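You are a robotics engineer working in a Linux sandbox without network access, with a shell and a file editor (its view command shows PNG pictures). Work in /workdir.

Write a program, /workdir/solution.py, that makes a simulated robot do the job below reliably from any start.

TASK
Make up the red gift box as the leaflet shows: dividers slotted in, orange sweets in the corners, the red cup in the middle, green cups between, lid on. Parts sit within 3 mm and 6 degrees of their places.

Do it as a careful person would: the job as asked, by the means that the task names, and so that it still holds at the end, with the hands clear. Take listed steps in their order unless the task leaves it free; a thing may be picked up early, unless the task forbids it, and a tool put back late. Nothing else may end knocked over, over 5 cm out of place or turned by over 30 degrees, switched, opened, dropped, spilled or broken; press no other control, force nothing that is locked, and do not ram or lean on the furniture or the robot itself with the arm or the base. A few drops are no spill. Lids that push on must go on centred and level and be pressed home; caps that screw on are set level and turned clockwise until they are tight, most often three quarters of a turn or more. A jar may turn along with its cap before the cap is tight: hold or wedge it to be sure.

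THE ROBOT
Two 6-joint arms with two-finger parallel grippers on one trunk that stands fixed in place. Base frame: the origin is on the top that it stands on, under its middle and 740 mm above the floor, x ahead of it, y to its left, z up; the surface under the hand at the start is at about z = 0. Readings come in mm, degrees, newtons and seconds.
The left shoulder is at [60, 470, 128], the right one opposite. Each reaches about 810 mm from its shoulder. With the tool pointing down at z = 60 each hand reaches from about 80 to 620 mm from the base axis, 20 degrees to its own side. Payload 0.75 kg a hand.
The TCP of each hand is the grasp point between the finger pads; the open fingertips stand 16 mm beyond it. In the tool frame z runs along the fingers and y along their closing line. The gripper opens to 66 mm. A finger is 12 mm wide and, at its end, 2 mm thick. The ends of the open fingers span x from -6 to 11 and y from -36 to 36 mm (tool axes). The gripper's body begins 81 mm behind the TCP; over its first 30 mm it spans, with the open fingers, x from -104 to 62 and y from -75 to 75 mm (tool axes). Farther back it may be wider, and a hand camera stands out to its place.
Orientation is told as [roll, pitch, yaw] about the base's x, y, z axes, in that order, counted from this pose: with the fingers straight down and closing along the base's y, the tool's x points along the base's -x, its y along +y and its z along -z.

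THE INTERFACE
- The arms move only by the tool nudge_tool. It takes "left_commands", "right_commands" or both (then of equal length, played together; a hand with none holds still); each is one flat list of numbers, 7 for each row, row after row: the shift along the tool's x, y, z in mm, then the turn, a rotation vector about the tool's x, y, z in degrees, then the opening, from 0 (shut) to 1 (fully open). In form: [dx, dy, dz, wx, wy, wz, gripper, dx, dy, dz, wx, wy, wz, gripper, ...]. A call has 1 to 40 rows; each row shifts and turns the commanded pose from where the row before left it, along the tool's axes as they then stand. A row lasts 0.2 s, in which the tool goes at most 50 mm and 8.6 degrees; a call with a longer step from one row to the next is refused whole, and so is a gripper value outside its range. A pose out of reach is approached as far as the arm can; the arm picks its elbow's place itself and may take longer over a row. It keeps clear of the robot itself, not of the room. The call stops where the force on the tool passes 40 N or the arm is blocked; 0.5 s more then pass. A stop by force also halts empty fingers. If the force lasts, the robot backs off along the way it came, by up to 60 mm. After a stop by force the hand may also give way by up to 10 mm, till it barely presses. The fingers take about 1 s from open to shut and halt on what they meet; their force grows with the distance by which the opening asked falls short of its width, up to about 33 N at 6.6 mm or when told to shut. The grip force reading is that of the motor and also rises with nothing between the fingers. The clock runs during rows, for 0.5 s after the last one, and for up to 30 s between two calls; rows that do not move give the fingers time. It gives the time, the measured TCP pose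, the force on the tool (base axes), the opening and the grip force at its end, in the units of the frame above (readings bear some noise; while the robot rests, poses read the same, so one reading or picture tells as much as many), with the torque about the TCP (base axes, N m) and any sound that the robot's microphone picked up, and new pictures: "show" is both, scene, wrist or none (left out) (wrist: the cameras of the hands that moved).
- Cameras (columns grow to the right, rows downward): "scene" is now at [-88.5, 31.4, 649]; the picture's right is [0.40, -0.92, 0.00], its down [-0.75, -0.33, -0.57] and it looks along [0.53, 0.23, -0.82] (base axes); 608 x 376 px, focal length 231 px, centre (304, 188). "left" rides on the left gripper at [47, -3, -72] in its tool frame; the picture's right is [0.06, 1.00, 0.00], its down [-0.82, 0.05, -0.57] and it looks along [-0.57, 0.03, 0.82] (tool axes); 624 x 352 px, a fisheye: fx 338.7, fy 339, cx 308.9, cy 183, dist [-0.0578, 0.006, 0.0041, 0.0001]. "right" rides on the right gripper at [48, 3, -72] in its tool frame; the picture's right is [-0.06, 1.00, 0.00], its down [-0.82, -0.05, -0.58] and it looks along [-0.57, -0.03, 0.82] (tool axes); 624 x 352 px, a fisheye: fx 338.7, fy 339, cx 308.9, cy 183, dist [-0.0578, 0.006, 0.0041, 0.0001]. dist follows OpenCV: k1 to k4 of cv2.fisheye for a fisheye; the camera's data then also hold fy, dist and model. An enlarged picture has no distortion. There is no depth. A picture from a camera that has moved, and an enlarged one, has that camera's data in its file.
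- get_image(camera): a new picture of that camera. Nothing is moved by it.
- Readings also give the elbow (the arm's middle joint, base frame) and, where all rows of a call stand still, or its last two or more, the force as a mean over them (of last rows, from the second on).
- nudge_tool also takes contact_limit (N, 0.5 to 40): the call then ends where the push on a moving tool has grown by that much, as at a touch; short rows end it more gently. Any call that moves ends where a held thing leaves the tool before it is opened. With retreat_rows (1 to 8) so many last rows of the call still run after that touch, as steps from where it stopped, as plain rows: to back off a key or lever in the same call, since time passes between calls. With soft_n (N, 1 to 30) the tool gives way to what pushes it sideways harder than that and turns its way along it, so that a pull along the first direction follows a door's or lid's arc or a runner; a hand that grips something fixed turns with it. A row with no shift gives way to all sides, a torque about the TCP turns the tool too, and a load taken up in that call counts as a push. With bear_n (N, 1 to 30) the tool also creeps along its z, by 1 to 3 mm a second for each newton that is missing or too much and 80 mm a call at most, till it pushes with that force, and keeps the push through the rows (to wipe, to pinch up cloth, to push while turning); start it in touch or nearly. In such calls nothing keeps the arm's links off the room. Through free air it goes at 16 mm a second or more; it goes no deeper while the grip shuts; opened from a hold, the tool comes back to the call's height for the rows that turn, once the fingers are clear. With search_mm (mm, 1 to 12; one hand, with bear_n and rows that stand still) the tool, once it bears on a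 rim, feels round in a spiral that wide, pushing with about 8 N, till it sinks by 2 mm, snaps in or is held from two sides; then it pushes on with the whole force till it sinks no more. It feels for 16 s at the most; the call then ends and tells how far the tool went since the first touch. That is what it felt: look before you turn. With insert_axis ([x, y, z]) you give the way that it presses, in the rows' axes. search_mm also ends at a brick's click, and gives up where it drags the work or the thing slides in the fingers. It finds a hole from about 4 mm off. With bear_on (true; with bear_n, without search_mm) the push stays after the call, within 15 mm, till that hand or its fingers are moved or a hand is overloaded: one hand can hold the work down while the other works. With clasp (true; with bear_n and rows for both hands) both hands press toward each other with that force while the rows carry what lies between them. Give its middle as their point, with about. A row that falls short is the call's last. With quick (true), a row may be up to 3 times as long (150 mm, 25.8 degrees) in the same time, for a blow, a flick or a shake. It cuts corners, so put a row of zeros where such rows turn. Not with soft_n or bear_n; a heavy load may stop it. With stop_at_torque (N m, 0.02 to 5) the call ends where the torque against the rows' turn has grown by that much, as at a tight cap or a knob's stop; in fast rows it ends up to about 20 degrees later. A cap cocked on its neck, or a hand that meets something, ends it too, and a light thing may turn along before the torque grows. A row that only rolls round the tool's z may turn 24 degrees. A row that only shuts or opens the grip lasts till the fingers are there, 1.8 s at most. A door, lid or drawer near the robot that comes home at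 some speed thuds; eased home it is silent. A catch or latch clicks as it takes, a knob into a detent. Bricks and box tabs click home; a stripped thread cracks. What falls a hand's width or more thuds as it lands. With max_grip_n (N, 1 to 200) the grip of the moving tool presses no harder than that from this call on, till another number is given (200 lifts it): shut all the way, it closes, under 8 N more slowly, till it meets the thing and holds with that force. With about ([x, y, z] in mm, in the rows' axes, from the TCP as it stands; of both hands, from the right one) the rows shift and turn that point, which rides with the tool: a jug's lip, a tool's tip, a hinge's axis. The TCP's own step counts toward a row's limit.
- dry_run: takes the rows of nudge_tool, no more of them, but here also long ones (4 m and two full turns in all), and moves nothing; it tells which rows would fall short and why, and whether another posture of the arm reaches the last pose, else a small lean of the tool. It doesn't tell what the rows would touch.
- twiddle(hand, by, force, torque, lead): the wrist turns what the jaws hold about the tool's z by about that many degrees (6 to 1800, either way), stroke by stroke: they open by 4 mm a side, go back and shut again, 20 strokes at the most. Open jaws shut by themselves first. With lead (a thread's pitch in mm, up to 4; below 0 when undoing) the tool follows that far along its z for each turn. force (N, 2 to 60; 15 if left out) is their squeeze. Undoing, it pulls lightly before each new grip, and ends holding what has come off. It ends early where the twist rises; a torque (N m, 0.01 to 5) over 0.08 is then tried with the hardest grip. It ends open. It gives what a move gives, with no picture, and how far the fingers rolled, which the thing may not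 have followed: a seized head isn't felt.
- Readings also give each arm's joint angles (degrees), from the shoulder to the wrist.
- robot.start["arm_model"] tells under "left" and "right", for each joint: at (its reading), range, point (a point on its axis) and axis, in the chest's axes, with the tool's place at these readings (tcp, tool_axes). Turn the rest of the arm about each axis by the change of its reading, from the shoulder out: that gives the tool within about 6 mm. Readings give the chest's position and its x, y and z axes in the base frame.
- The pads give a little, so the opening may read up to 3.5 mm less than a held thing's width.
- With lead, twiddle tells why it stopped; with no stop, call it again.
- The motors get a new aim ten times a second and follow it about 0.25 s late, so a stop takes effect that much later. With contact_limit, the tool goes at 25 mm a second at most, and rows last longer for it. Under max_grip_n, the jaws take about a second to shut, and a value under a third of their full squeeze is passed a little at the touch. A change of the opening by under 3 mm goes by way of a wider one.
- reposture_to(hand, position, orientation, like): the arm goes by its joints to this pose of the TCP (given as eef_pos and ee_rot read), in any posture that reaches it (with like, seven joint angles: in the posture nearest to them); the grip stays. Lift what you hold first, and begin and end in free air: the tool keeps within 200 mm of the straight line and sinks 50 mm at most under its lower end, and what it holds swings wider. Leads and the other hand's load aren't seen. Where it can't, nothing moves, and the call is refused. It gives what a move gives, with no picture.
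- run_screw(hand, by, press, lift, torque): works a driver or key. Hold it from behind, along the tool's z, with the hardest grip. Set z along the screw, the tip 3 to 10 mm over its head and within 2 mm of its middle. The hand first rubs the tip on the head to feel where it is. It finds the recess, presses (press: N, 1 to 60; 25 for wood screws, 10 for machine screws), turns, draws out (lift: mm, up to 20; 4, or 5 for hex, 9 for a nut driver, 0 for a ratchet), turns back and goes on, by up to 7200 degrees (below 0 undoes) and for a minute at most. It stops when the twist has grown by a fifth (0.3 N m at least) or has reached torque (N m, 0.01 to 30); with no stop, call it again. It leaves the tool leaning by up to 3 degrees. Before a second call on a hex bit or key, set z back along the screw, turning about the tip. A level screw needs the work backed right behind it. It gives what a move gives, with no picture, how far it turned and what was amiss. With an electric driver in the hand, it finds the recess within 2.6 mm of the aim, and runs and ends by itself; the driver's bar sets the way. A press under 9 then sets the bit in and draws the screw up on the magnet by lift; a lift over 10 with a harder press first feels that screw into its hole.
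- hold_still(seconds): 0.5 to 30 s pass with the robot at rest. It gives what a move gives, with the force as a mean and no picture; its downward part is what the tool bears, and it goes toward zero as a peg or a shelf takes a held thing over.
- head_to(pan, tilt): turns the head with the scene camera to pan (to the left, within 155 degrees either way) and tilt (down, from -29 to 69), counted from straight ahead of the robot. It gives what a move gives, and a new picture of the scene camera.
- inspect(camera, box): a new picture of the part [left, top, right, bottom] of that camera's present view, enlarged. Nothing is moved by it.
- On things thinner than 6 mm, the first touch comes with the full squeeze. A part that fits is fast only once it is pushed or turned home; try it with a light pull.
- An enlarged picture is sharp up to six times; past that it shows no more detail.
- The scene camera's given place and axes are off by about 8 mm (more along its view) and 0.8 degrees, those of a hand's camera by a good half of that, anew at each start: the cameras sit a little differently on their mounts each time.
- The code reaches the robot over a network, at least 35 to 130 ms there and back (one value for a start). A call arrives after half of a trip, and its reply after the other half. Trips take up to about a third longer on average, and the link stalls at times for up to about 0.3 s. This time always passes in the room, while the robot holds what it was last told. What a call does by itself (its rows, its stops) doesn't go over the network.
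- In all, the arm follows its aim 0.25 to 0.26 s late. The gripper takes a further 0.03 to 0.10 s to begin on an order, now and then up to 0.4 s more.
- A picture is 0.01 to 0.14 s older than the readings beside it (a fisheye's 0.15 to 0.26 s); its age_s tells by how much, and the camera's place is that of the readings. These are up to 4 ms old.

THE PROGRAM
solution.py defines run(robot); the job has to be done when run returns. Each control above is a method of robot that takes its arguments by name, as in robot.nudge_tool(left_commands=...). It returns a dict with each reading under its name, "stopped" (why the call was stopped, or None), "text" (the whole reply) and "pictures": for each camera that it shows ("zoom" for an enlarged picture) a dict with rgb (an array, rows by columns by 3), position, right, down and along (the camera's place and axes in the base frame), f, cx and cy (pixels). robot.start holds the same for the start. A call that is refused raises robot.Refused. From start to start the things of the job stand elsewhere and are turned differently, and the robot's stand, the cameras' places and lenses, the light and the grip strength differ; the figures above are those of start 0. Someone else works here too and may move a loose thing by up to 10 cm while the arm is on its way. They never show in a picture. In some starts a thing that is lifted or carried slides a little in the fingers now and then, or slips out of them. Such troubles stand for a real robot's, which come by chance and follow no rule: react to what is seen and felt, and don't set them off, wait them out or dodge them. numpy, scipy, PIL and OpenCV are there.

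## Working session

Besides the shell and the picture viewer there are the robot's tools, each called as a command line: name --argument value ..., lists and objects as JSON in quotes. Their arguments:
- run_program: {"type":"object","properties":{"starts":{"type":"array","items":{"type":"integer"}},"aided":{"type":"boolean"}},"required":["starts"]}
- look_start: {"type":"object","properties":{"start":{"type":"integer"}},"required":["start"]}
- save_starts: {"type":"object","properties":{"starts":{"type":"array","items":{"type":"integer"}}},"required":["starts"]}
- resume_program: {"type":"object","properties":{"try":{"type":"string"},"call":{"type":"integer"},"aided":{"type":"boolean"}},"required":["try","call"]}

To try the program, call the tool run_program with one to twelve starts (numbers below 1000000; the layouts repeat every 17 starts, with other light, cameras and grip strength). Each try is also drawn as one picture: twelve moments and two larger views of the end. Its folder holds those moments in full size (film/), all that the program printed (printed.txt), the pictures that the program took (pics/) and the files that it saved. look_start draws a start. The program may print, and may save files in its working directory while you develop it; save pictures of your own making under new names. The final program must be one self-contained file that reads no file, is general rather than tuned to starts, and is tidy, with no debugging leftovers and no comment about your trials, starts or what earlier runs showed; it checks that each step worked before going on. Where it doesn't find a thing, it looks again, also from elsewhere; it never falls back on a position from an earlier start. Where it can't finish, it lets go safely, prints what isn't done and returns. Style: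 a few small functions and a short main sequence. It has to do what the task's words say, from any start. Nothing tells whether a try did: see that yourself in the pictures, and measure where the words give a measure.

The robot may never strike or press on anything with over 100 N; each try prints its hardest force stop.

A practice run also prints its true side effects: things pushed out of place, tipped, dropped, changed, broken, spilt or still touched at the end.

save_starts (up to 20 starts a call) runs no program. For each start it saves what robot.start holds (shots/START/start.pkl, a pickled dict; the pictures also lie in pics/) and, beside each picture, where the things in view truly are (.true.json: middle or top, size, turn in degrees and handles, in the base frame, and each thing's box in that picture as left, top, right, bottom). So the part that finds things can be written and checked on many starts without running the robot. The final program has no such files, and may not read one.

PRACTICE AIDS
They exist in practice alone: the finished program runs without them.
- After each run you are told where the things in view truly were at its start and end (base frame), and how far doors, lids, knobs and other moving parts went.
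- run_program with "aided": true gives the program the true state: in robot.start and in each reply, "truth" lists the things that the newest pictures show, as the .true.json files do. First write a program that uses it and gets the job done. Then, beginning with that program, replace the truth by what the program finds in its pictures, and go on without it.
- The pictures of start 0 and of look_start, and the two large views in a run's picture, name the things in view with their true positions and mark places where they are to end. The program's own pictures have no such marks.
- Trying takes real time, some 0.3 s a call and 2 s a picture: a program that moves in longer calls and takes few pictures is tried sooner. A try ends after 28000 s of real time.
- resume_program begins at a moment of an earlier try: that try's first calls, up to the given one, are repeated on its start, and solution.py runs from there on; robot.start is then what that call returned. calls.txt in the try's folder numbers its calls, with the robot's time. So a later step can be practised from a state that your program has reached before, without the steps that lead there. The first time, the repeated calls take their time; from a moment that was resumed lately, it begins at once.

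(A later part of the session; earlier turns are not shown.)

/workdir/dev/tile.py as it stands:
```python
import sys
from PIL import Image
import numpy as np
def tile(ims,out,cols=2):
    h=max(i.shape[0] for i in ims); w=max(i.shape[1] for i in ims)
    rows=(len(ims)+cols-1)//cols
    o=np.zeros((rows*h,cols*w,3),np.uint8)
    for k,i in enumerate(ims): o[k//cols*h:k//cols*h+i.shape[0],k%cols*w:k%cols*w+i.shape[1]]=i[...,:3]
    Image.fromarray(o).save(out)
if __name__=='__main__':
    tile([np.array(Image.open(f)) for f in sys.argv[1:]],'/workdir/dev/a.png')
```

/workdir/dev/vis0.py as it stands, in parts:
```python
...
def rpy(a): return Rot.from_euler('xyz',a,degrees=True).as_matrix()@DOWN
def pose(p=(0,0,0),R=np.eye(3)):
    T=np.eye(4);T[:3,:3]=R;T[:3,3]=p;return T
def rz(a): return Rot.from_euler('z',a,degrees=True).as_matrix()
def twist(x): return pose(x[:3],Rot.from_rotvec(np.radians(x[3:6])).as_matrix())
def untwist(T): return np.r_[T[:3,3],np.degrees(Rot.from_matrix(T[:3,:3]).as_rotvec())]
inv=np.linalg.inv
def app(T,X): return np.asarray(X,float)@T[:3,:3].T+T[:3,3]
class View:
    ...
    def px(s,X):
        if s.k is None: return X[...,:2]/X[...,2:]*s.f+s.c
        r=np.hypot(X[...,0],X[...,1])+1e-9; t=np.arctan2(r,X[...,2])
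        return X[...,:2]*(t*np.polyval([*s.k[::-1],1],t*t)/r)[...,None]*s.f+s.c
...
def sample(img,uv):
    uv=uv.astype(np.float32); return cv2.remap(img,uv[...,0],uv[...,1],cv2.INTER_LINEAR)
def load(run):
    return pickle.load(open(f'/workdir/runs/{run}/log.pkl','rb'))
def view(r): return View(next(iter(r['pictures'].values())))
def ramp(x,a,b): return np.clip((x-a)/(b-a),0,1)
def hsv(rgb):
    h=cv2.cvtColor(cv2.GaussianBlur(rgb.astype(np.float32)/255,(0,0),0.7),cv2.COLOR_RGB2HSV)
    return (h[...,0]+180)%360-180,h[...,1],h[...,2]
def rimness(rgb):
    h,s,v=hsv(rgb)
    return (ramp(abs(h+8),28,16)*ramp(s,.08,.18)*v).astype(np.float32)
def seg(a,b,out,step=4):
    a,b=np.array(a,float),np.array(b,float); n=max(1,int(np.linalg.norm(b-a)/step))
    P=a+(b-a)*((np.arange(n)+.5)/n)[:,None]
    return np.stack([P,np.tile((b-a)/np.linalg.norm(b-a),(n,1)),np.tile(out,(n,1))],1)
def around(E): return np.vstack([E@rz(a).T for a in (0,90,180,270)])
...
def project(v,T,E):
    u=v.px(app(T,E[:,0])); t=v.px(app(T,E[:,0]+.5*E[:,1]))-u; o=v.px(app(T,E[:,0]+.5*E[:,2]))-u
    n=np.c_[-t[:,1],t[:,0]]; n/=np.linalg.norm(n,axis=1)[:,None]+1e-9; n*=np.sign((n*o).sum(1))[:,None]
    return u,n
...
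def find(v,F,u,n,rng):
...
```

run_program --starts '[1,7]' --aided true

```text
start 1: the program ran to its end; ended at 167 s after 195 calls; force stops 0; side effects: gb lid is still touched; picture: runs/006_start1/film.png
truly, at the start (base frame, mm): red gift box middle [340.0, 14.0, 26.0], turned -88.0 degrees; gold divider middle [208.0, 241.0, 22.0], turned -89.0 degrees; gold divider middle [244.0, 242.0, 22.0], turned -89.0 degrees; gold divider middle [280.0, 243.0, 22.0], turned -89.0 degrees; gold divider middle [316.0, 244.0, 22.0], turned -89.0 degrees; orange laddu middle [184.0, -24.0, 19.0], turned 21.0 degrees; orange laddu middle [243.0, -169.0, 23.0], turned -22.0 degrees; orange laddu middle [241.0, -232.0, 23.0], turned 2.0 degrees; orange laddu middle [316.0, -152.0, 23.0], turned -129.0 degrees; cup of fried rings middle [134.0, -251.0, 16.0], turned 30.0 degrees; cup of fried rings middle [317.0, -298.0, 20.0], turned -35.0 degrees; cup of fried rings middle [516.0, -382.0, 16.0], turned 142.0 degrees; cup of fried rings middle [389.0, -225.0, 20.0], turned 59.0 degrees; cup of fried coils middle [390.0, -298.0, 20.0], turned 106.0 degrees; window lid middle [465.0, 237.0, 17.0], turned -92.0 degrees; square steel tray middle [316.0, -225.0, 6.0], turned -90.0 degrees
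truly, at the end (base frame, mm): red gift box middle [340.0, 14.0, 26.0], turned -88.0 degrees; gold divider middle [208.0, 241.0, 22.0], turned -89.0 degrees; gold divider middle [244.0, 242.0, 22.0], turned -89.0 degrees; gold divider middle [280.0, 243.0, 22.0], turned -89.0 degrees; gold divider middle [316.0, 244.0, 22.0], turned -89.0 degrees; orange laddu middle [184.0, -24.0, 19.0], turned 21.0 degrees; orange laddu middle [243.0, -169.0, 23.0], turned -22.0 degrees; orange laddu middle [241.0, -232.0, 23.0], turned 2.0 degrees; orange laddu middle [316.0, -152.0, 23.0], turned -129.0 degrees; cup of fried rings middle [134.0, -251.0, 16.0], turned 30.0 degrees; cup of fried rings middle [317.0, -298.0, 20.0], turned -35.0 degrees; cup of fried rings middle [516.0, -382.0, 16.0], turned 142.0 degrees; cup of fried rings middle [389.0, -225.0, 20.0], turned 59.0 degrees; cup of fried coils middle [390.0, -298.0, 20.0], turned 106.0 degrees; window lid middle [331.0, 123.0, 246.0], turned -91.0 degrees; square steel tray middle [316.0, -225.0, 6.0], turned -90.0 degrees
f, cx and cy of its own {'position': array([ 237.7, -164.2,  171.7]), 'right': array([ 0.0538,  0.9983, -0.0206]), 'down': array([ 0.9813, -0.049 ,  0.1861]), 'along': array([ 0.1849, -0.0303, -0.9823]), 'f': 1196.8, 'cx': 307.3, 'cy': 559.7, 'age_s': 0.196, 'rgb': (624, 624, 3)}
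4.98 times; it has an f, cx and cy of its own {'position': array([  86.9, -164. ,  140.9]), 'right': array([0.059 , 0.9981, 0.0198]), 'down': array([ 0.5721, -0.0501,  0.8186]), 'along': array([ 0.8181, -0.037 , -0.5741]), 'f': 1686.8, 'cx': 305.8, 'cy': 485.2, 'age_s': 0.214, 'rgb': (624, 624, 3)}
3.53 times; it has an f, cx and cy of its own {'position': array([ 312.8, -294.3,  169.2]), 'right': array([ 0.0567,  0.9982, -0.0181]), 'down': array([ 0.9826, -0.0525,  0.1781]), 'along': array([ 0.1769, -0.0279, -0.9838]), 'f': 1196.8, 'cx': 307.3, 'cy': 559.7, 'age_s': 0.216, 'rgb': (624, 624, 3)}
4.98 times; it has an f, cx and cy of its own {'position': array([ 159.8, -293.8,  142.7]), 'right': array([0.06  , 0.9979, 0.025 ]), 'down': array([ 0.5722, -0.0549,  0.8182]), 'along': array([ 0.8179, -0.0348, -0.5744]), 'f': 1686.8, 'cx': 305.8, 'cy': 485.2, 'age_s': 0.22, 'rgb': (624, 624, 3)}
3.53 times; it has an f, cx and cy of its own {'position': array([ 384.3, -293.9,  169.3]), 'right': array([ 0.0539,  0.9984, -0.0157]), 'down': array([ 0.9827, -0.0503,  0.178 ]), 'along': array([ 0.177 , -0.0251, -0.9839]), 'f': 1196.8, 'cx': 307.3, 'cy': 559.7, 'age_s': 0.193, 'rgb': (624, 624, 3)}
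4.98 times; it has an f, cx and cy of its own {'position': array([ 232.7, -292.4,  139.4]), 'right': array([0.0609, 0.998 , 0.0203]), 'down': array([ 0.577 , -0.0518,  0.8151]), 'along': array([ 0.8145, -0.0379, -0.579 ]), 'f': 1686.8, 'cx': 305.8, 'cy': 485.2, 'age_s': 0.21, 'rgb': (624, 624, 3)}
 t 152.8 cmd [463.5 236.6  28. ] err [ 1.3 -0.3  4. ] rot [-0.6 -0.4 -0. ] F [ 0.8 -0.5  2.8] gap 65.6 
 t 154.4 cmd [463.5 236.6  28. ] err [0.9 0.1 1.9] rot [-0.6 -0.4 -0. ] F [-1.1  0.9  5.8] gap 17.0 
 t 158.3 cmd [463.5 236.6 198. ] err [ -1.7   1.3 -14.5] rot [ 0.3  1.5 -0. ] F [ 1.1 -1.1 -6. ] gap 16.8 
 t 167.2 cmd [ 330. -110.  200.] err [-3.3 -1.4 -0.8] rot [-0.3  0.2 -0. ] F [-5.9 -3.3 -0.2] gap 66.0 
1.60 times; it has an f, cx and cy of its own {'position': array([ 324. , -196.6,  195.5]), 'right': array([-0.9979,  0.0312,  0.0559]), 'down': array([ 0.0531, -0.0858,  0.9949]), 'along': array([0.0359, 0.9958, 0.084 ]), 'f': 540.7, 'cx': 296.7, 'cy': 378.5, 'age_s': 0.212, 'rgb': (624, 624, 3)}

start 7: the program ran to its end; ended at 172 s after 195 calls; force stops 0; side effects: gb lid is still touched; picture: runs/006_start7/film.png
truly, at the start (base frame, mm): red gift box middle [290.0, 61.0, 26.0], turned -89.0 degrees; gold divider middle [133.0, 285.0, 22.0], turned -95.0 degrees; gold divider middle [169.0, 282.0, 22.0], turned -95.0 degrees; gold divider middle [205.0, 279.0, 22.0], turned -95.0 degrees; gold divider middle [240.0, 276.0, 22.0], turned -95.0 degrees; orange laddu middle [126.0, 18.0, 19.0], turned -27.0 degrees; orange laddu middle [51.0, -166.0, 19.0], turned 99.0 degrees; orange laddu middle [147.0, -50.0, 19.0], turned 98.0 degrees; orange laddu middle [437.0, -6.0, 19.0], turned -81.0 degrees; cup of fried rings middle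 [238.0, -194.0, 20.0], turned 40.0 degrees; cup of fried rings middle [359.0, -114.0, 20.0], turned -82.0 degrees; cup of fried rings middle [460.0, -322.0, 16.0], turned -83.0 degrees; cup of fried rings middle [153.0, -144.0, 16.0], turned 139.0 degrees; cup of fried coils middle [386.0, -260.0, 20.0], turned 106.0 degrees; window lid middle [472.0, 287.0, 17.0], turned -91.0 degrees; square steel tray middle [313.0, -187.0, 6.0], turned -90.0 degrees
truly, at the end (base frame, mm): red gift box middle [290.0, 61.0, 26.0], turned -89.0 degrees; gold divider middle [133.0, 285.0, 22.0], turned -95.0 degrees; gold divider middle [169.0, 282.0, 22.0], turned -95.0 degrees; gold divider middle [205.0, 279.0, 22.0], turned -95.0 degrees; gold divider middle [240.0, 276.0, 22.0], turned -95.0 degrees; orange laddu middle [126.0, 18.0, 19.0], turned -27.0 degrees; orange laddu middle [51.0, -166.0, 19.0], turned 99.0 degrees; orange laddu middle [147.0, -50.0, 19.0], turned 98.0 degrees; orange laddu middle [437.0, -6.0, 19.0], turned -81.0 degrees; cup of fried rings middle [238.0, -194.0, 20.0], turned 40.0 degrees; cup of fried rings middle [359.0, -114.0, 20.0], turned -82.0 degrees; cup of fried rings middle [460.0, -322.0, 16.0], turned -83.0 degrees; cup of fried rings middle [153.0, -144.0, 16.0], turned 139.0 degrees; cup of fried coils middle [386.0, -260.0, 20.0], turned 106.0 degrees; window lid middle [327.0, 113.0, 243.0], turned -88.0 degrees; square steel tray middle [313.0, -187.0, 6.0], turned -90.0 degrees
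 an f, cx and cy of its own {'position': array([142.3, -46. , 169.5]), 'right': array([ 0.0569,  0.9982, -0.0203]), 'down': array([ 0.9798, -0.052 ,  0.193 ]), 'along': array([ 0.1916, -0.0309, -0.9809]), 'f': 1196.8, 'cx': 307.3, 'cy': 559.7, 'age_s': 0.208, 'rgb': (624, 624, 3)}
4.98 times; it has an f, cx and cy of its own {'position': array([-12.5, -45.8, 144.5]), 'right': array([0.0548, 0.9979, 0.0345]), 'down': array([ 0.5634, -0.0594,  0.824 ]), 'along': array([ 0.8244, -0.0256, -0.5656]), 'f': 1686.8, 'cx': 305.8, 'cy': 485.2, 'age_s': 0.187, 'rgb': (624, 624, 3)}
3.53 times; it has an f, cx and cy of its own {'position': array([ 231.6, -190.4,  169. ]), 'right': array([ 0.0508,  0.9986, -0.014 ]), 'down': array([ 0.9807, -0.0472,  0.1894]), 'along': array([ 0.1885, -0.0234, -0.9818]), 'f': 1196.8, 'cx': 307.3, 'cy': 559.7, 'age_s': 0.204, 'rgb': (624, 624, 3)}
4.98 times; it has an f, cx and cy of its own {'position': array([  79.4, -189.9,  140.8]), 'right': array([0.0563, 0.9983, 0.0174]), 'down': array([ 0.5637, -0.0462,  0.8247]), 'along': array([ 0.8241, -0.0366, -0.5653]), 'f': 1686.8, 'cx': 305.8, 'cy': 485.2, 'age_s': 0.183, 'rgb': (624, 624, 3)}
3.53 times; it has an f, cx and cy of its own {'position': array([ 381.7, -255.8,  169.9]), 'right': array([ 0.0543,  0.9984, -0.0166]), 'down': array([ 0.9823, -0.0504,  0.1804]), 'along': array([ 0.1793, -0.026 , -0.9834]), 'f': 1196.8, 'cx': 307.3, 'cy': 559.7, 'age_s': 0.179, 'rgb': (624, 624, 3)}
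4.98 times; it has an f, cx and cy of its own {'position': array([ 227.9, -255.2,  141.4]), 'right': array([0.0631, 0.9979, 0.0181]), 'down': array([ 0.573 , -0.0511,  0.818 ]), 'along': array([ 0.8172, -0.0413, -0.5749]), 'f': 1686.8, 'cx': 305.8, 'cy': 485.2, 'age_s': 0.195, 'rgb': (624, 624, 3)}
 t 156.9 cmd [471.6 287.9  27.6] err [ 0.6 -2.2  6.1] rot [-0.7 -0.3  0.2] F [ 0.7 -0.7  2.3] gap 66.0 
 t 158.5 cmd [471.6 287.9  27.6] err [ 1.7 -0.4  4.6] rot [-0.6 -0.4  0.2] F [ 1.5 -0.5  4.9] gap 16.9 
 t 162.4 cmd [471.6 287.9 197.6] err [ -0.6   1.3 -13.9] rot [0.4 1.8 0.2] F [ 1.1 -0.2 -5.3] gap 16.9 
 t 172.1 cmd [ 330. -110.  200.] err [-2.2 -1.9 -1.1] rot [ 0.1 -0.1 -0.1] F [-4.4 -1.6  0. ] gap 66.0 
1.60 times; it has an f, cx and cy of its own {'position': array([ 324.8, -197.2,  194.4]), 'right': array([-0.9983,  0.0314,  0.0485]), 'down': array([ 0.0455, -0.0908,  0.9948]), 'along': array([0.0356, 0.9954, 0.0892]), 'f': 540.7, 'cx': 296.7, 'cy': 378.5, 'age_s': 0.199, 'rgb': (624, 624, 3)}
```

```bash
cd /workdir/runs/; ls; cd *6_start1; python3 -c "
from PIL import Image
import numpy as np,sys
sys.path.insert(0,'/workdir/dev')
from tile import tile
I=lambda n,s:np.array(Image.open(f'z_{n}.png').resize(s,Image.LANCZOS))
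a=np.hstack([I(f's{n}z',(400,400)) for n in range(3)]); b=np.hstack([I(f's{n}s',(400,400)) for n in range(3)])
c=np.hstack([np.vstack([I('lid1',(532,300)),I('lid2',(532,300))]),I('lid4',(668,600))])
Image.fromarray(np.vstack([a,b,c])).save('/workdir/dev/a.png')"
```

```text
002_start1
003_start11
004_start11
005_start11
006_start1
006_start7
```

View /workdir/dev/a.png

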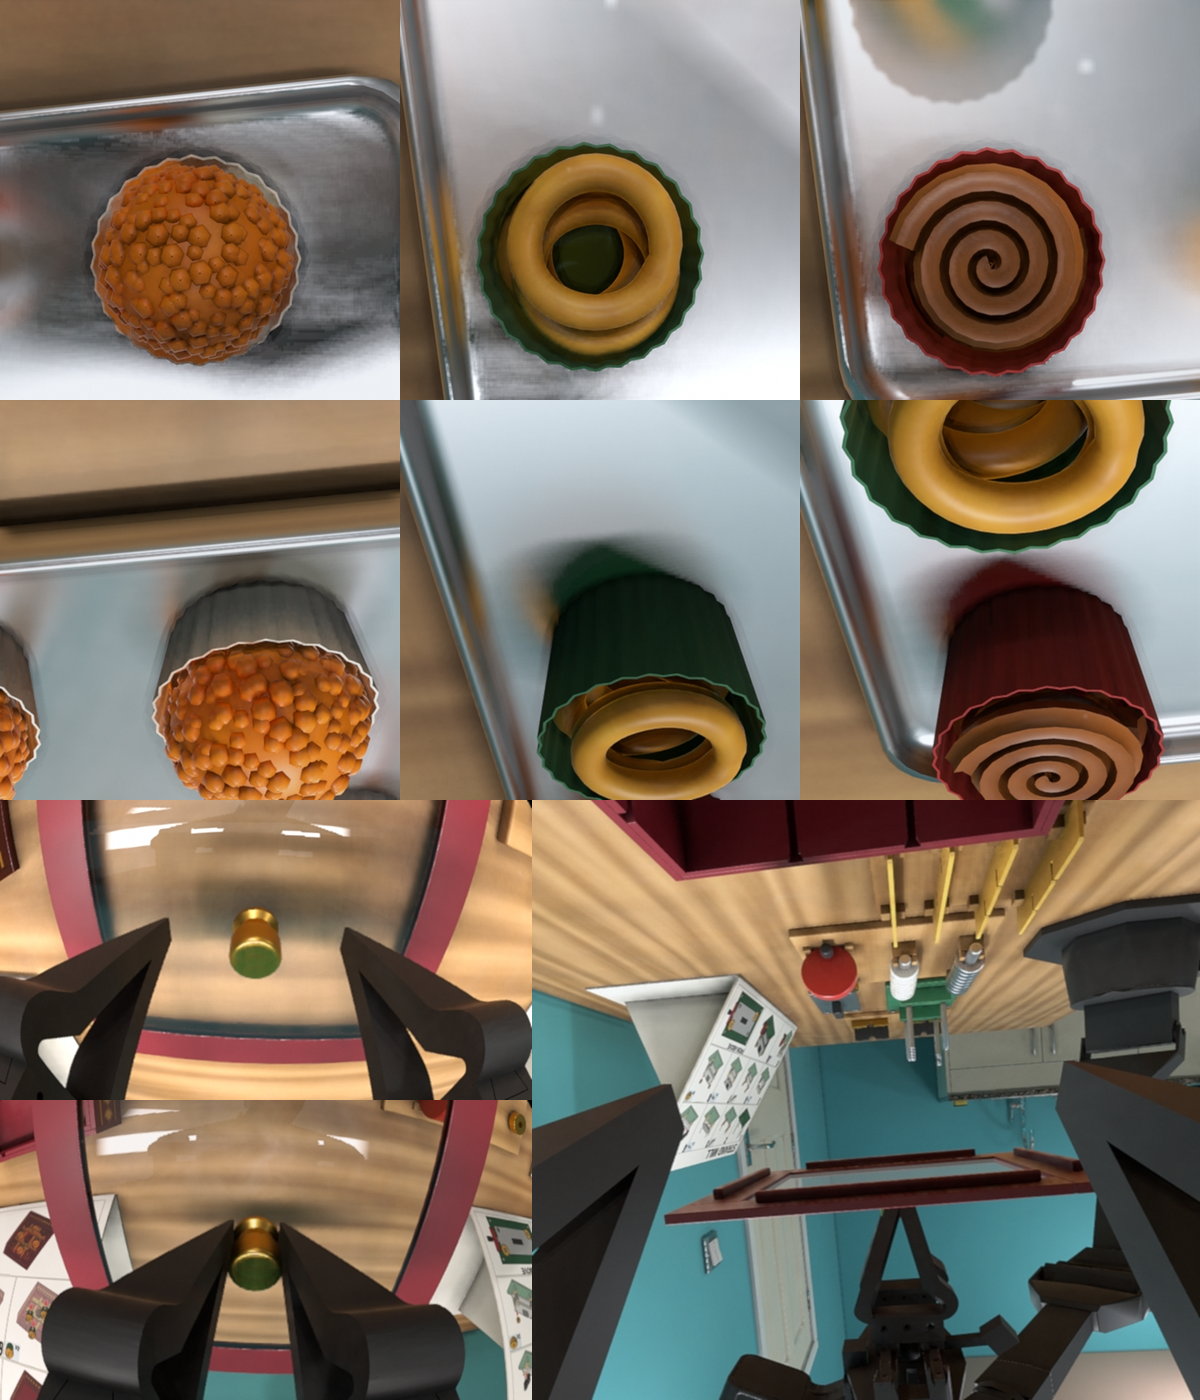

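```bash
cd /workdir/dev; cat > t3.py <<'E'
from vis0 import *
try:
    import matplotlib; matplotlib.use('Agg'); import matplotlib.pyplot as plt
except Exception as e: print(e); plt=None
im=np.full((900,1300,3),255,np.uint8)
for run in ('006_start1','006_start7'):
    D=pickle.load(open(f'../runs/{run}/fr.pkl','rb'))
    for c,side in enumerate(('right','left')):
        C=np.array([d[1] for d in D if d[0]==side]); Q=np.array([d[2] for d in D if d[0]==side])
        o=[]
        for j in range(6):
            def sim(x): return np.clip(Q[:-1,j],C[1:,j]+x[0]-x[1],C[1:,j]+x[0]+x[1])-Q[1:,j]
            r=least_squares(sim,[np.mean(Q[:,j]-C[:,j]),.05]); o.append(f'{r.x[0]:.2f}±{r.x[1]:.2f}({r.fun.std():.3f})')
            if run.endswith('1'):
                y0=75+150*j; x=c*650+np.arange(70)*9+5
                cv2.line(im,(c*650,y0),(c*650+640,y0),(200,200,200))
                cv2.polylines(im,[np.c_[x,y0-80*(Q[:,j]-C[:,j])].astype(np.int32)],False,(255,0,0))
                for i in range(1,70):
                    cv2.line(im,(x[i],y0),(x[i],int(y0-60*(C[i,j]-C[i-1,j]))),(0,0,255),2); cv2.line(im,(x[i]+3,y0),(x[i]+3,int(y0-60*(Q[i,j]-Q[i-1,j]))),(0,160,0),2)
        print(run,side,*o)
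Image.fromarray(im).save('a.png')
E
python3 t3.py
```

```text
No module named 'matplotlib'
006_start1 right -0.05±0.17(0.114) 0.15±0.68(0.109) 0.06±0.54(0.131) 0.02±0.16(0.105) -0.00±0.28(0.139) -0.07±0.12(0.163)
006_start1 left -0.03±0.14(0.101) 0.01±0.76(0.108) 0.33±0.51(0.200) 0.10±0.19(0.129) -0.06±0.18(0.199) -0.09±0.18(0.153)
006_start7 right 0.01±0.16(0.081) 0.04±0.64(0.088) 0.16±0.44(0.105) 0.01±0.20(0.090) -0.04±0.13(0.138) -0.02±0.20(0.178)
006_start7 left -0.03±0.14(0.057) 0.18±0.80(0.082) 0.25±0.41(0.128) 0.18±0.19(0.127) -0.08±0.13(0.138) -0.02±0.14(0.130)
```

View /workdir/dev/a.png

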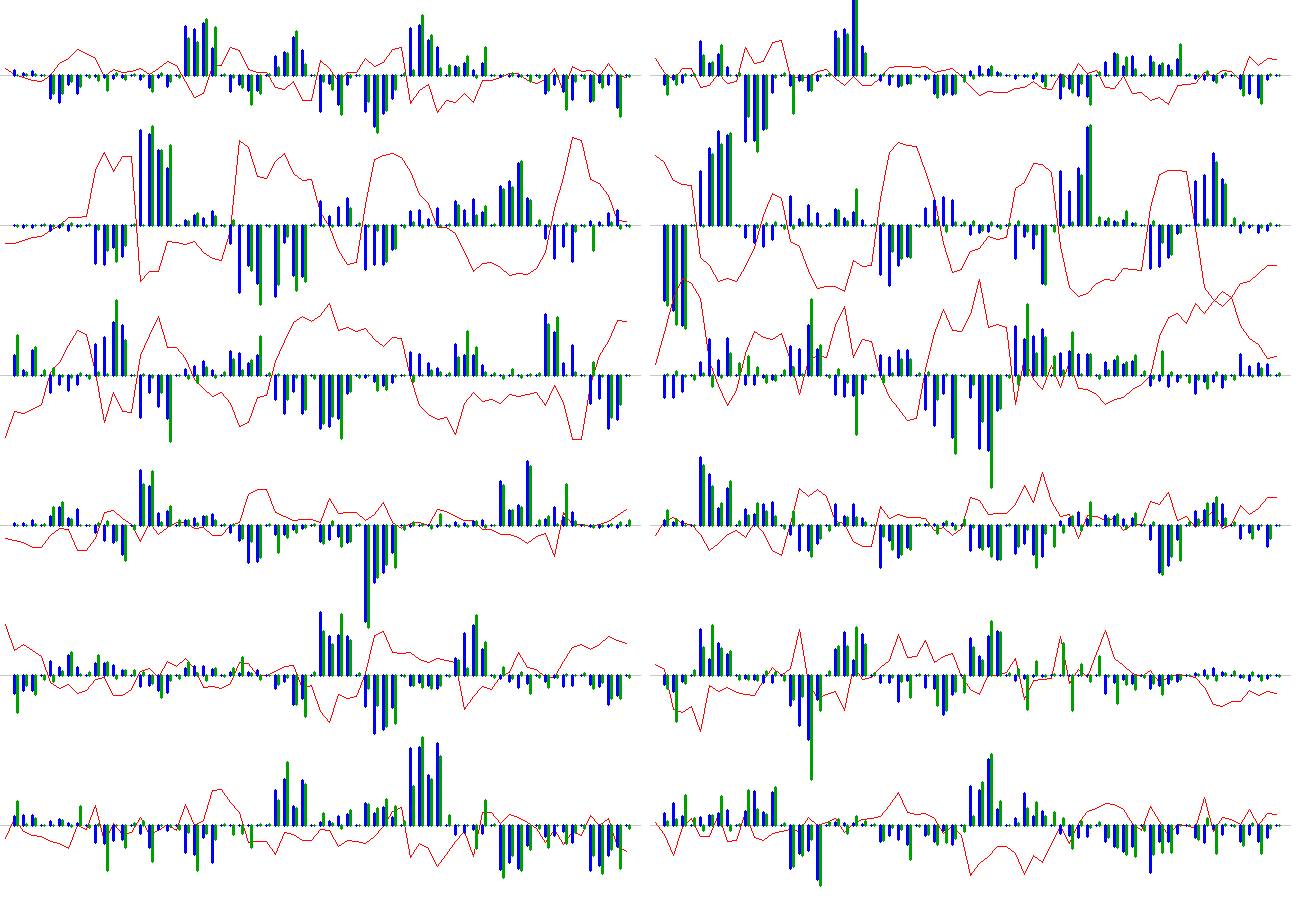

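```bash
cd /workdir/dev; cat > t4.py <<'E'
from vis0 import *
LL=load('005_start11');L=dict(LL); Ts=pickle.load(open('T5.pkl','rb'))
def model(g):
    inner,zi,c,m=g[:4]
    E=[seg([96,-92,52],[96,92,52],[1,0,0])]
    for a,b in ((-83,-36),(-23,23),(36,83)): E.append(seg([inner,a,zi],[inner,b,zi],[-1,0,0]))
    for s in (-1,1):
        for t in (-1,1): E.append(seg([87.5,s*c+t*m,zi],[90.5,s*c+t*m,zi],[0,-t,0],1))
    return around(np.vstack(E))
g=np.array([86.3,52,29.4,4.1,0,0]); keys=['sbox','sarm-90','sarm90','close','closez']+[f'hb{i}' for i in (0,1,3,5,6,7,8,10,13,14,15,20)]
Ts['closez']=Ts['close']
V={k:view(L[k]) for k in keys}; F={k:rimness(V[k].rgb) for k in keys}
for it in range(3):
    M={}
    for k in keys:
        u,n=project(V[k],Ts[k],model(g)); q,ok=find(V[k],F[k],u,n,2); M[k]=q,n,ok
    def f(x):
        E=model(x[:6]); return np.concatenate([((V[k].px(app(Ts[k]@twist(x[6+6*i:12+6*i]),E[:,0]))-M[k][0])*M[k][1]).sum(1)[M[k][2]]+x[4+(V[k].k is None)] for i,k in enumerate(keys)])
    r=least_squares(f,np.r_[g,np.zeros(6*len(keys))],loss='cauchy',f_scale=.4); g=r.x[:6]; print(g,np.median(abs(r.fun)))
    for i,k in enumerate(keys): Ts[k]=Ts[k]@twist(r.x[6+6*i:12+6*i])
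B=pose([274,58,0],rz(-1))
for k in keys:
    C=B@inv(Ts[k]); print(k,np.r_[C[:3,3]-V[k].T[:3,3],untwist(C@inv(V[k].T))[3:]].round(1),end='; ')
C=B@inv(Ts['sbox']); np.save('C5.npy',C)
def rect(v,O,ex,ey,xs,ys):
    X,Y=np.meshgrid(xs,ys); return sample(v.rgb,v.px(app(inv(C)@O,X[...,None]*np.array(ex)+Y[...,None]*np.array(ey))))
v=view(L['srack']); o=[]
for c in ([140,275],[248,272]): o.append(rect(v,pose([*c,8],rz(-2))@pose([-1.5,0,0]),[0,-1,0],[0,0,1],np.arange(-100,100,.2),np.arange(40,-4,-.2)))
v=view(L['sbox']); o.append(rect(v,B@pose([g[0],0,0]),[0,-1,0],[0,0,1],np.arange(-100,100,.2),np.arange(56,-4,-.2)))
Image.fromarray(np.vstack(o)).save('a.png')
from scipy.signal import find_peaks
from scipy.ndimage import gaussian_filter1d as gf
v=view(L['slid']); s=np.arange(-105,105,.2); o=rect(v,pose([430,286,9],rz(3)),[1,0,0],[0,1,0],s,s).astype(float)
print()
for line in (o[700:760].mean(0),o[:,300:360].mean(1)):
    d=np.linalg.norm(np.gradient(line,axis=0),axis=1)*5; print([(round(float(s[i]),1),int(d[i])) for i in find_peaks(gf(d,1.2),height=20)[0]])
E
python3 t4.py
```

```text
[87.17 51.93 29.52  3.93  0.05 -0.15] 0.15167181479060524
[87.17 51.92 29.54  3.92  0.03 -0.15] 0.14840299584155678
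[87.17 51.92 29.54  3.92  0.03 -0.15] 0.146470085851864
sbox [-5.2  3.1  2.1 -0.4 -0.4  0.3]; sarm-90 [-4.8  3.7  2.9 -0.4 -0.4  0.3]; sarm90 [-5.4  3.8  2.  -0.5 -0.4  0.3]; close [-11.1  -4.9  11.9  -1.5  -0.9   1.2]; closez [-11.1  -4.9  12.   -1.5  -0.9   1.2]; hb0 [-11.6  -3.9  12.5  -1.6  -1.    1.1]; hb1 [-11.4  -4.4  11.9  -1.5  -1.    1.1]; hb3 [-11.4  -4.1  12.2  -1.6  -1.1   1.1]; hb5 [-11.6  -4.   11.9  -1.6  -1.2   1.1]; hb6 [-11.4  -4.4  11.8  -1.5  -1.3   1.1]; hb7 [-7.4  2.  10.8 -2.  -1.3  1.2]; hb8 [-7.2  2.2 10.6 -2.1 -1.2  1.1]; hb10 [-7.8  2.2 10.8 -2.  -1.4  1.2]; hb13 [-7.7  2.1 10.5 -2.1 -1.1  1.1]; hb14 [-4.9 -7.7 14.1 -1.5 -0.6  1.1]; hb15 [-5.  -7.7 14.  -1.5 -0.5  1.1]; hb20 [-4.5 -8.4 13.9 -1.4 -0.7  1.2]; 
[(-104.2, 153), (-102.0, 24), (-94.2, 142), (-68.4, 103), (61.0, 116), (72.4, 132), (98.2, 107)]
[(-99.2, 22), (-97.2, 60), (-95.8, 139), (-70.0, 141), (65.4, 34), (69.2, 46), (70.6, 120), (96.6, 193)]
```

View /workdir/dev/a.png

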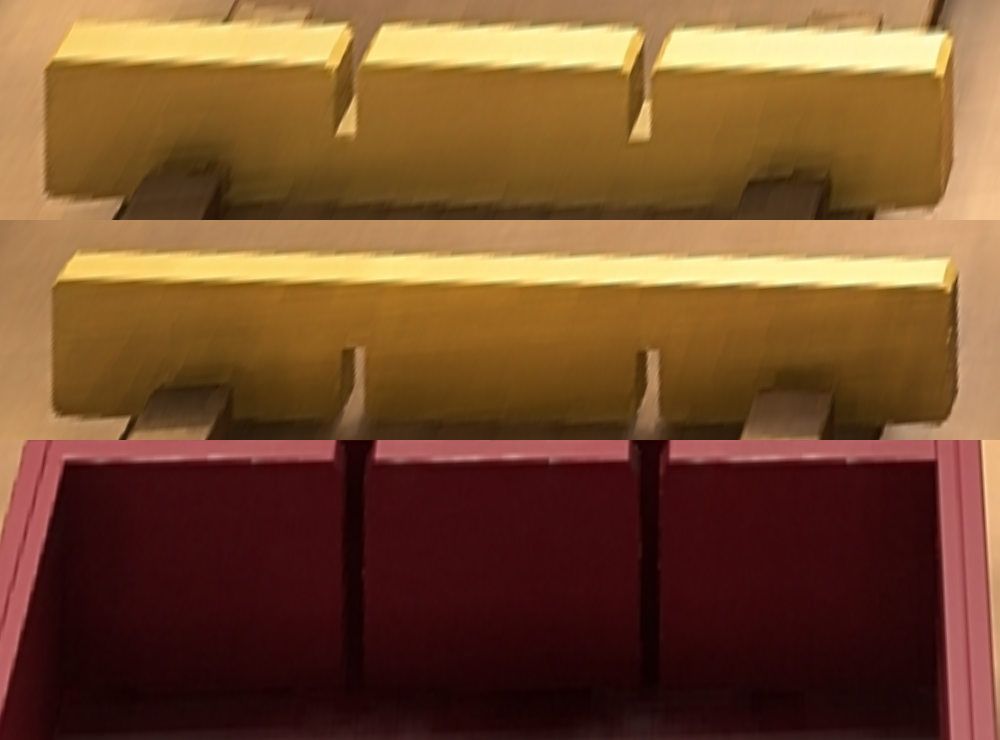

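```bash
cd /workdir/dev; cat > t5.py <<'E'
from vis0 import *
def darkness(rgb):
    h,s,v=hsv(rgb); return (ramp(v,.5,.2)*ramp(s*v,.2,.1)).astype(np.float32)
def model(g,gap):
    E=[]
    for s in (-1,1):
        def L(a,b,out,n):
            a,b=np.array(a)+[0,gap/2,0],np.array(b)+[0,gap/2,0]; t=np.linspace(.12,.9,n)[:,None]
            E.append(np.stack([a+(b-a)*t,np.tile((b-a)/np.linalg.norm(b-a),(n,1)),np.tile(out,(n,1))],1)*[1,s,1])
        L([4.7,g[0],16],[-4.7,g[0],16],[0,-1,0],6)
        L([g[1],g[0],16],[g[2],g[3],-14],[0,-1,0],14)
        L([g[4],2.3,16],[g[5],g[6],-14],[1,1,0],14)
    return np.vstack(E)
def find2(v,F,u,n,rng):
    s=np.arange(-rng-4,rng+4.01,.5); pts=u[:,None]+n[:,None]*s[:,None]
    f=sample(F,pts); col=sample(v.rgb.astype(np.float32),pts)
    st=cv2.filter2D(f,-1,np.r_[np.ones(4),0,-np.ones(4)][None]/4); i=(st*np.exp(-.5*(s/rng)**2)*(abs(s)<=rng)).argmax(1).clip(7,len(s)-8); a=np.arange(len(u))
    win=col[a[:,None],i[:,None]+np.arange(-7,8)]; ci,co=win[:,:2].mean(1),win[:,-2:].mean(1)
    frac=(((win-co[:,None])*(ci-co)[:,None]).sum(2)/(((ci-co)**2).sum(1)[:,None]+1)).clip(0,1)
    return u+n*(s[i]+(frac[:,1:-1].sum(1)-6.5)*.5)[:,None],st[a,i]>.3
obs=[];mounts=[]
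for st in range(17):
    d=pickle.load(open(f'../shots/{st}/start.pkl','rb'))
    for side in ('left','right'):
        v=View(d['pictures'][side]); H=pose(d[side+'_eef_pos'],rpy(d[side+'_ee_rot'])); obs.append((v,len(mounts),66.)); mounts.append(inv(H)@v.T)
L=dict(load('005_start11'))
for g in (1,.66,.33): obs.append((view(L[f'g{g}']),22,66*g))
g=np.array([.65,-4.7,-16,4.5,4.7,8.7,20]); X=np.zeros((34,6)); Fs=[darkness(o[0].rgb) for o in obs]
for (v,m,gap),F in list(zip(obs,Fs))[:34]:
    best=(-9,)
    for dz in range(-18,19,3):
        ax=mounts[m][:3,2]; u,n=project(v,inv(mounts[m])@pose(ax*dz),model(g,gap)); s=np.arange(-45,46,2); S=np.stack(np.meshgrid(s,s),-1).reshape(-1,1,2)
        sc=(sample(F,u-n*3+S)-sample(F,u+n*3+S)).mean(1); k=sc.argmax()
        if sc[k]>best[0]: best=(sc[k],ax*dz+mounts[m][:3,:2]@S[k,0]*(99+dz)/339)
    X[m,:3]=best[1]
def T(m,x): return twist(np.r_[0,0,0,x[3:]])@inv(mounts[m])@pose(x[:3])
from scipy.sparse import lil_matrix
for rng in (8,4,2):
    M=[]
    for (v,m,gap),F in zip(obs,Fs):
        u,n=project(v,T(m,X[m]),model(g,gap)); M.append((*find2(v,F,u,n,rng),n))
    def f(x):
        X=x[7:].reshape(-1,6); E={gap:model(x[:7],gap)[:,0] for gap in {o[2] for o in obs}}
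        return np.concatenate([((v.px(app(T(m,X[m]),E[gap]))-q)*n).sum(1)*ok for (v,m,gap),(q,ok,n) in zip(obs,M)]+[X[:,3:].ravel()*.6])
    J=lil_matrix((68*37+102,7+204),dtype=int)
    for i,o in enumerate(obs): J[68*i:68*i+68,:7]=1; J[68*i:68*i+68,7+6*o[1]:13+6*o[1]]=1
    for m in range(34): J[68*37+3*m:68*37+3*m+3,10+6*m:13+6*m]=1
    r=least_squares(f,np.r_[g,X.ravel()],loss='soft_l1',f_scale=.5,jac_sparsity=J,max_nfev=60); g=r.x[:7]; X=r.x[7:].reshape(-1,6); print(g,np.median(abs(r.fun)))
print([int(m[1].sum()) for m in M]); print(X.mean(0),X.std(0),abs(X).max(0)); print(X[22]); print(np.array([untwist(m) for m in mounts[::2]]).std(0), mounts[0][:3,3],mounts[2][:3,3])
# colour cast of wood
for cam in ('scene','left','right'):
    o=[]
    for st in range(17):
        rgb=pickle.load(open(f'../shots/{st}/start.pkl','rb'))['pictures'][cam]['rgb']; h,s,v=hsv(rgb); w=(h>15)&(h<45)&(s>.25)&(s<.65)&(v>.4)&(v<.97); c=np.log(rgb[w]+1.)
        o.append([np.median(c[:,0]-c[:,1]),np.median(c[:,1]-c[:,2]),np.median(h[w]),np.median(s[w]),np.median(v[w])])
    o=np.array(o); print(cam,o.mean(0),o.min(0),o.max(0))
E
python3 t5.py
```

```text
[  0.02  -1.56 -13.11   3.42   8.17  14.62  14.42] 0.12765383689274756
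[  0.16  -1.12 -12.36   3.24   8.83  14.87  14.48] 0.13288631092463996
[  0.15  -1.48 -12.55   3.23   8.44  14.6   14.54] 0.11599100466529186
[66, 60, 66, 64, 66, 65, 63, 67, 66, 65, 64, 66, 59, 63, 57, 61, 65, 65, 60, 66, 66, 66, 66, 66, 66, 62, 65, 62, 66, 66, 63, 63, 66, 66, 61, 66, 68]
[-0.06  0.66  1.29 -0.23 -0.07 -0.04] [3.56 2.5  4.17 0.27 0.39 0.35] [ 8.77  5.43 11.59  0.74  0.82  0.81]
[-4.78  0.46 11.59 -0.02 -0.52  0.02]
[0.51 0.44 0.18 0.05 0.05 0.05] [ 47.84  -3.14 -71.93] [ 48.31  -2.65 -71.63]
scene [ 0.24  0.37 31.61  0.46  0.72] [ 0.22  0.35 30.22  0.44  0.65] [ 0.27  0.4  32.72  0.49  0.78]
left [ 0.24  0.36 31.57  0.46  0.82] [ 0.2   0.31 28.69  0.41  0.74] [ 0.31  0.4  33.9   0.51  0.87]
right [ 0.24  0.36 31.35  0.46  0.73] [ 0.19  0.31 28.57  0.4   0.64] [ 0.3   0.4  33.97  0.51  0.79]
```

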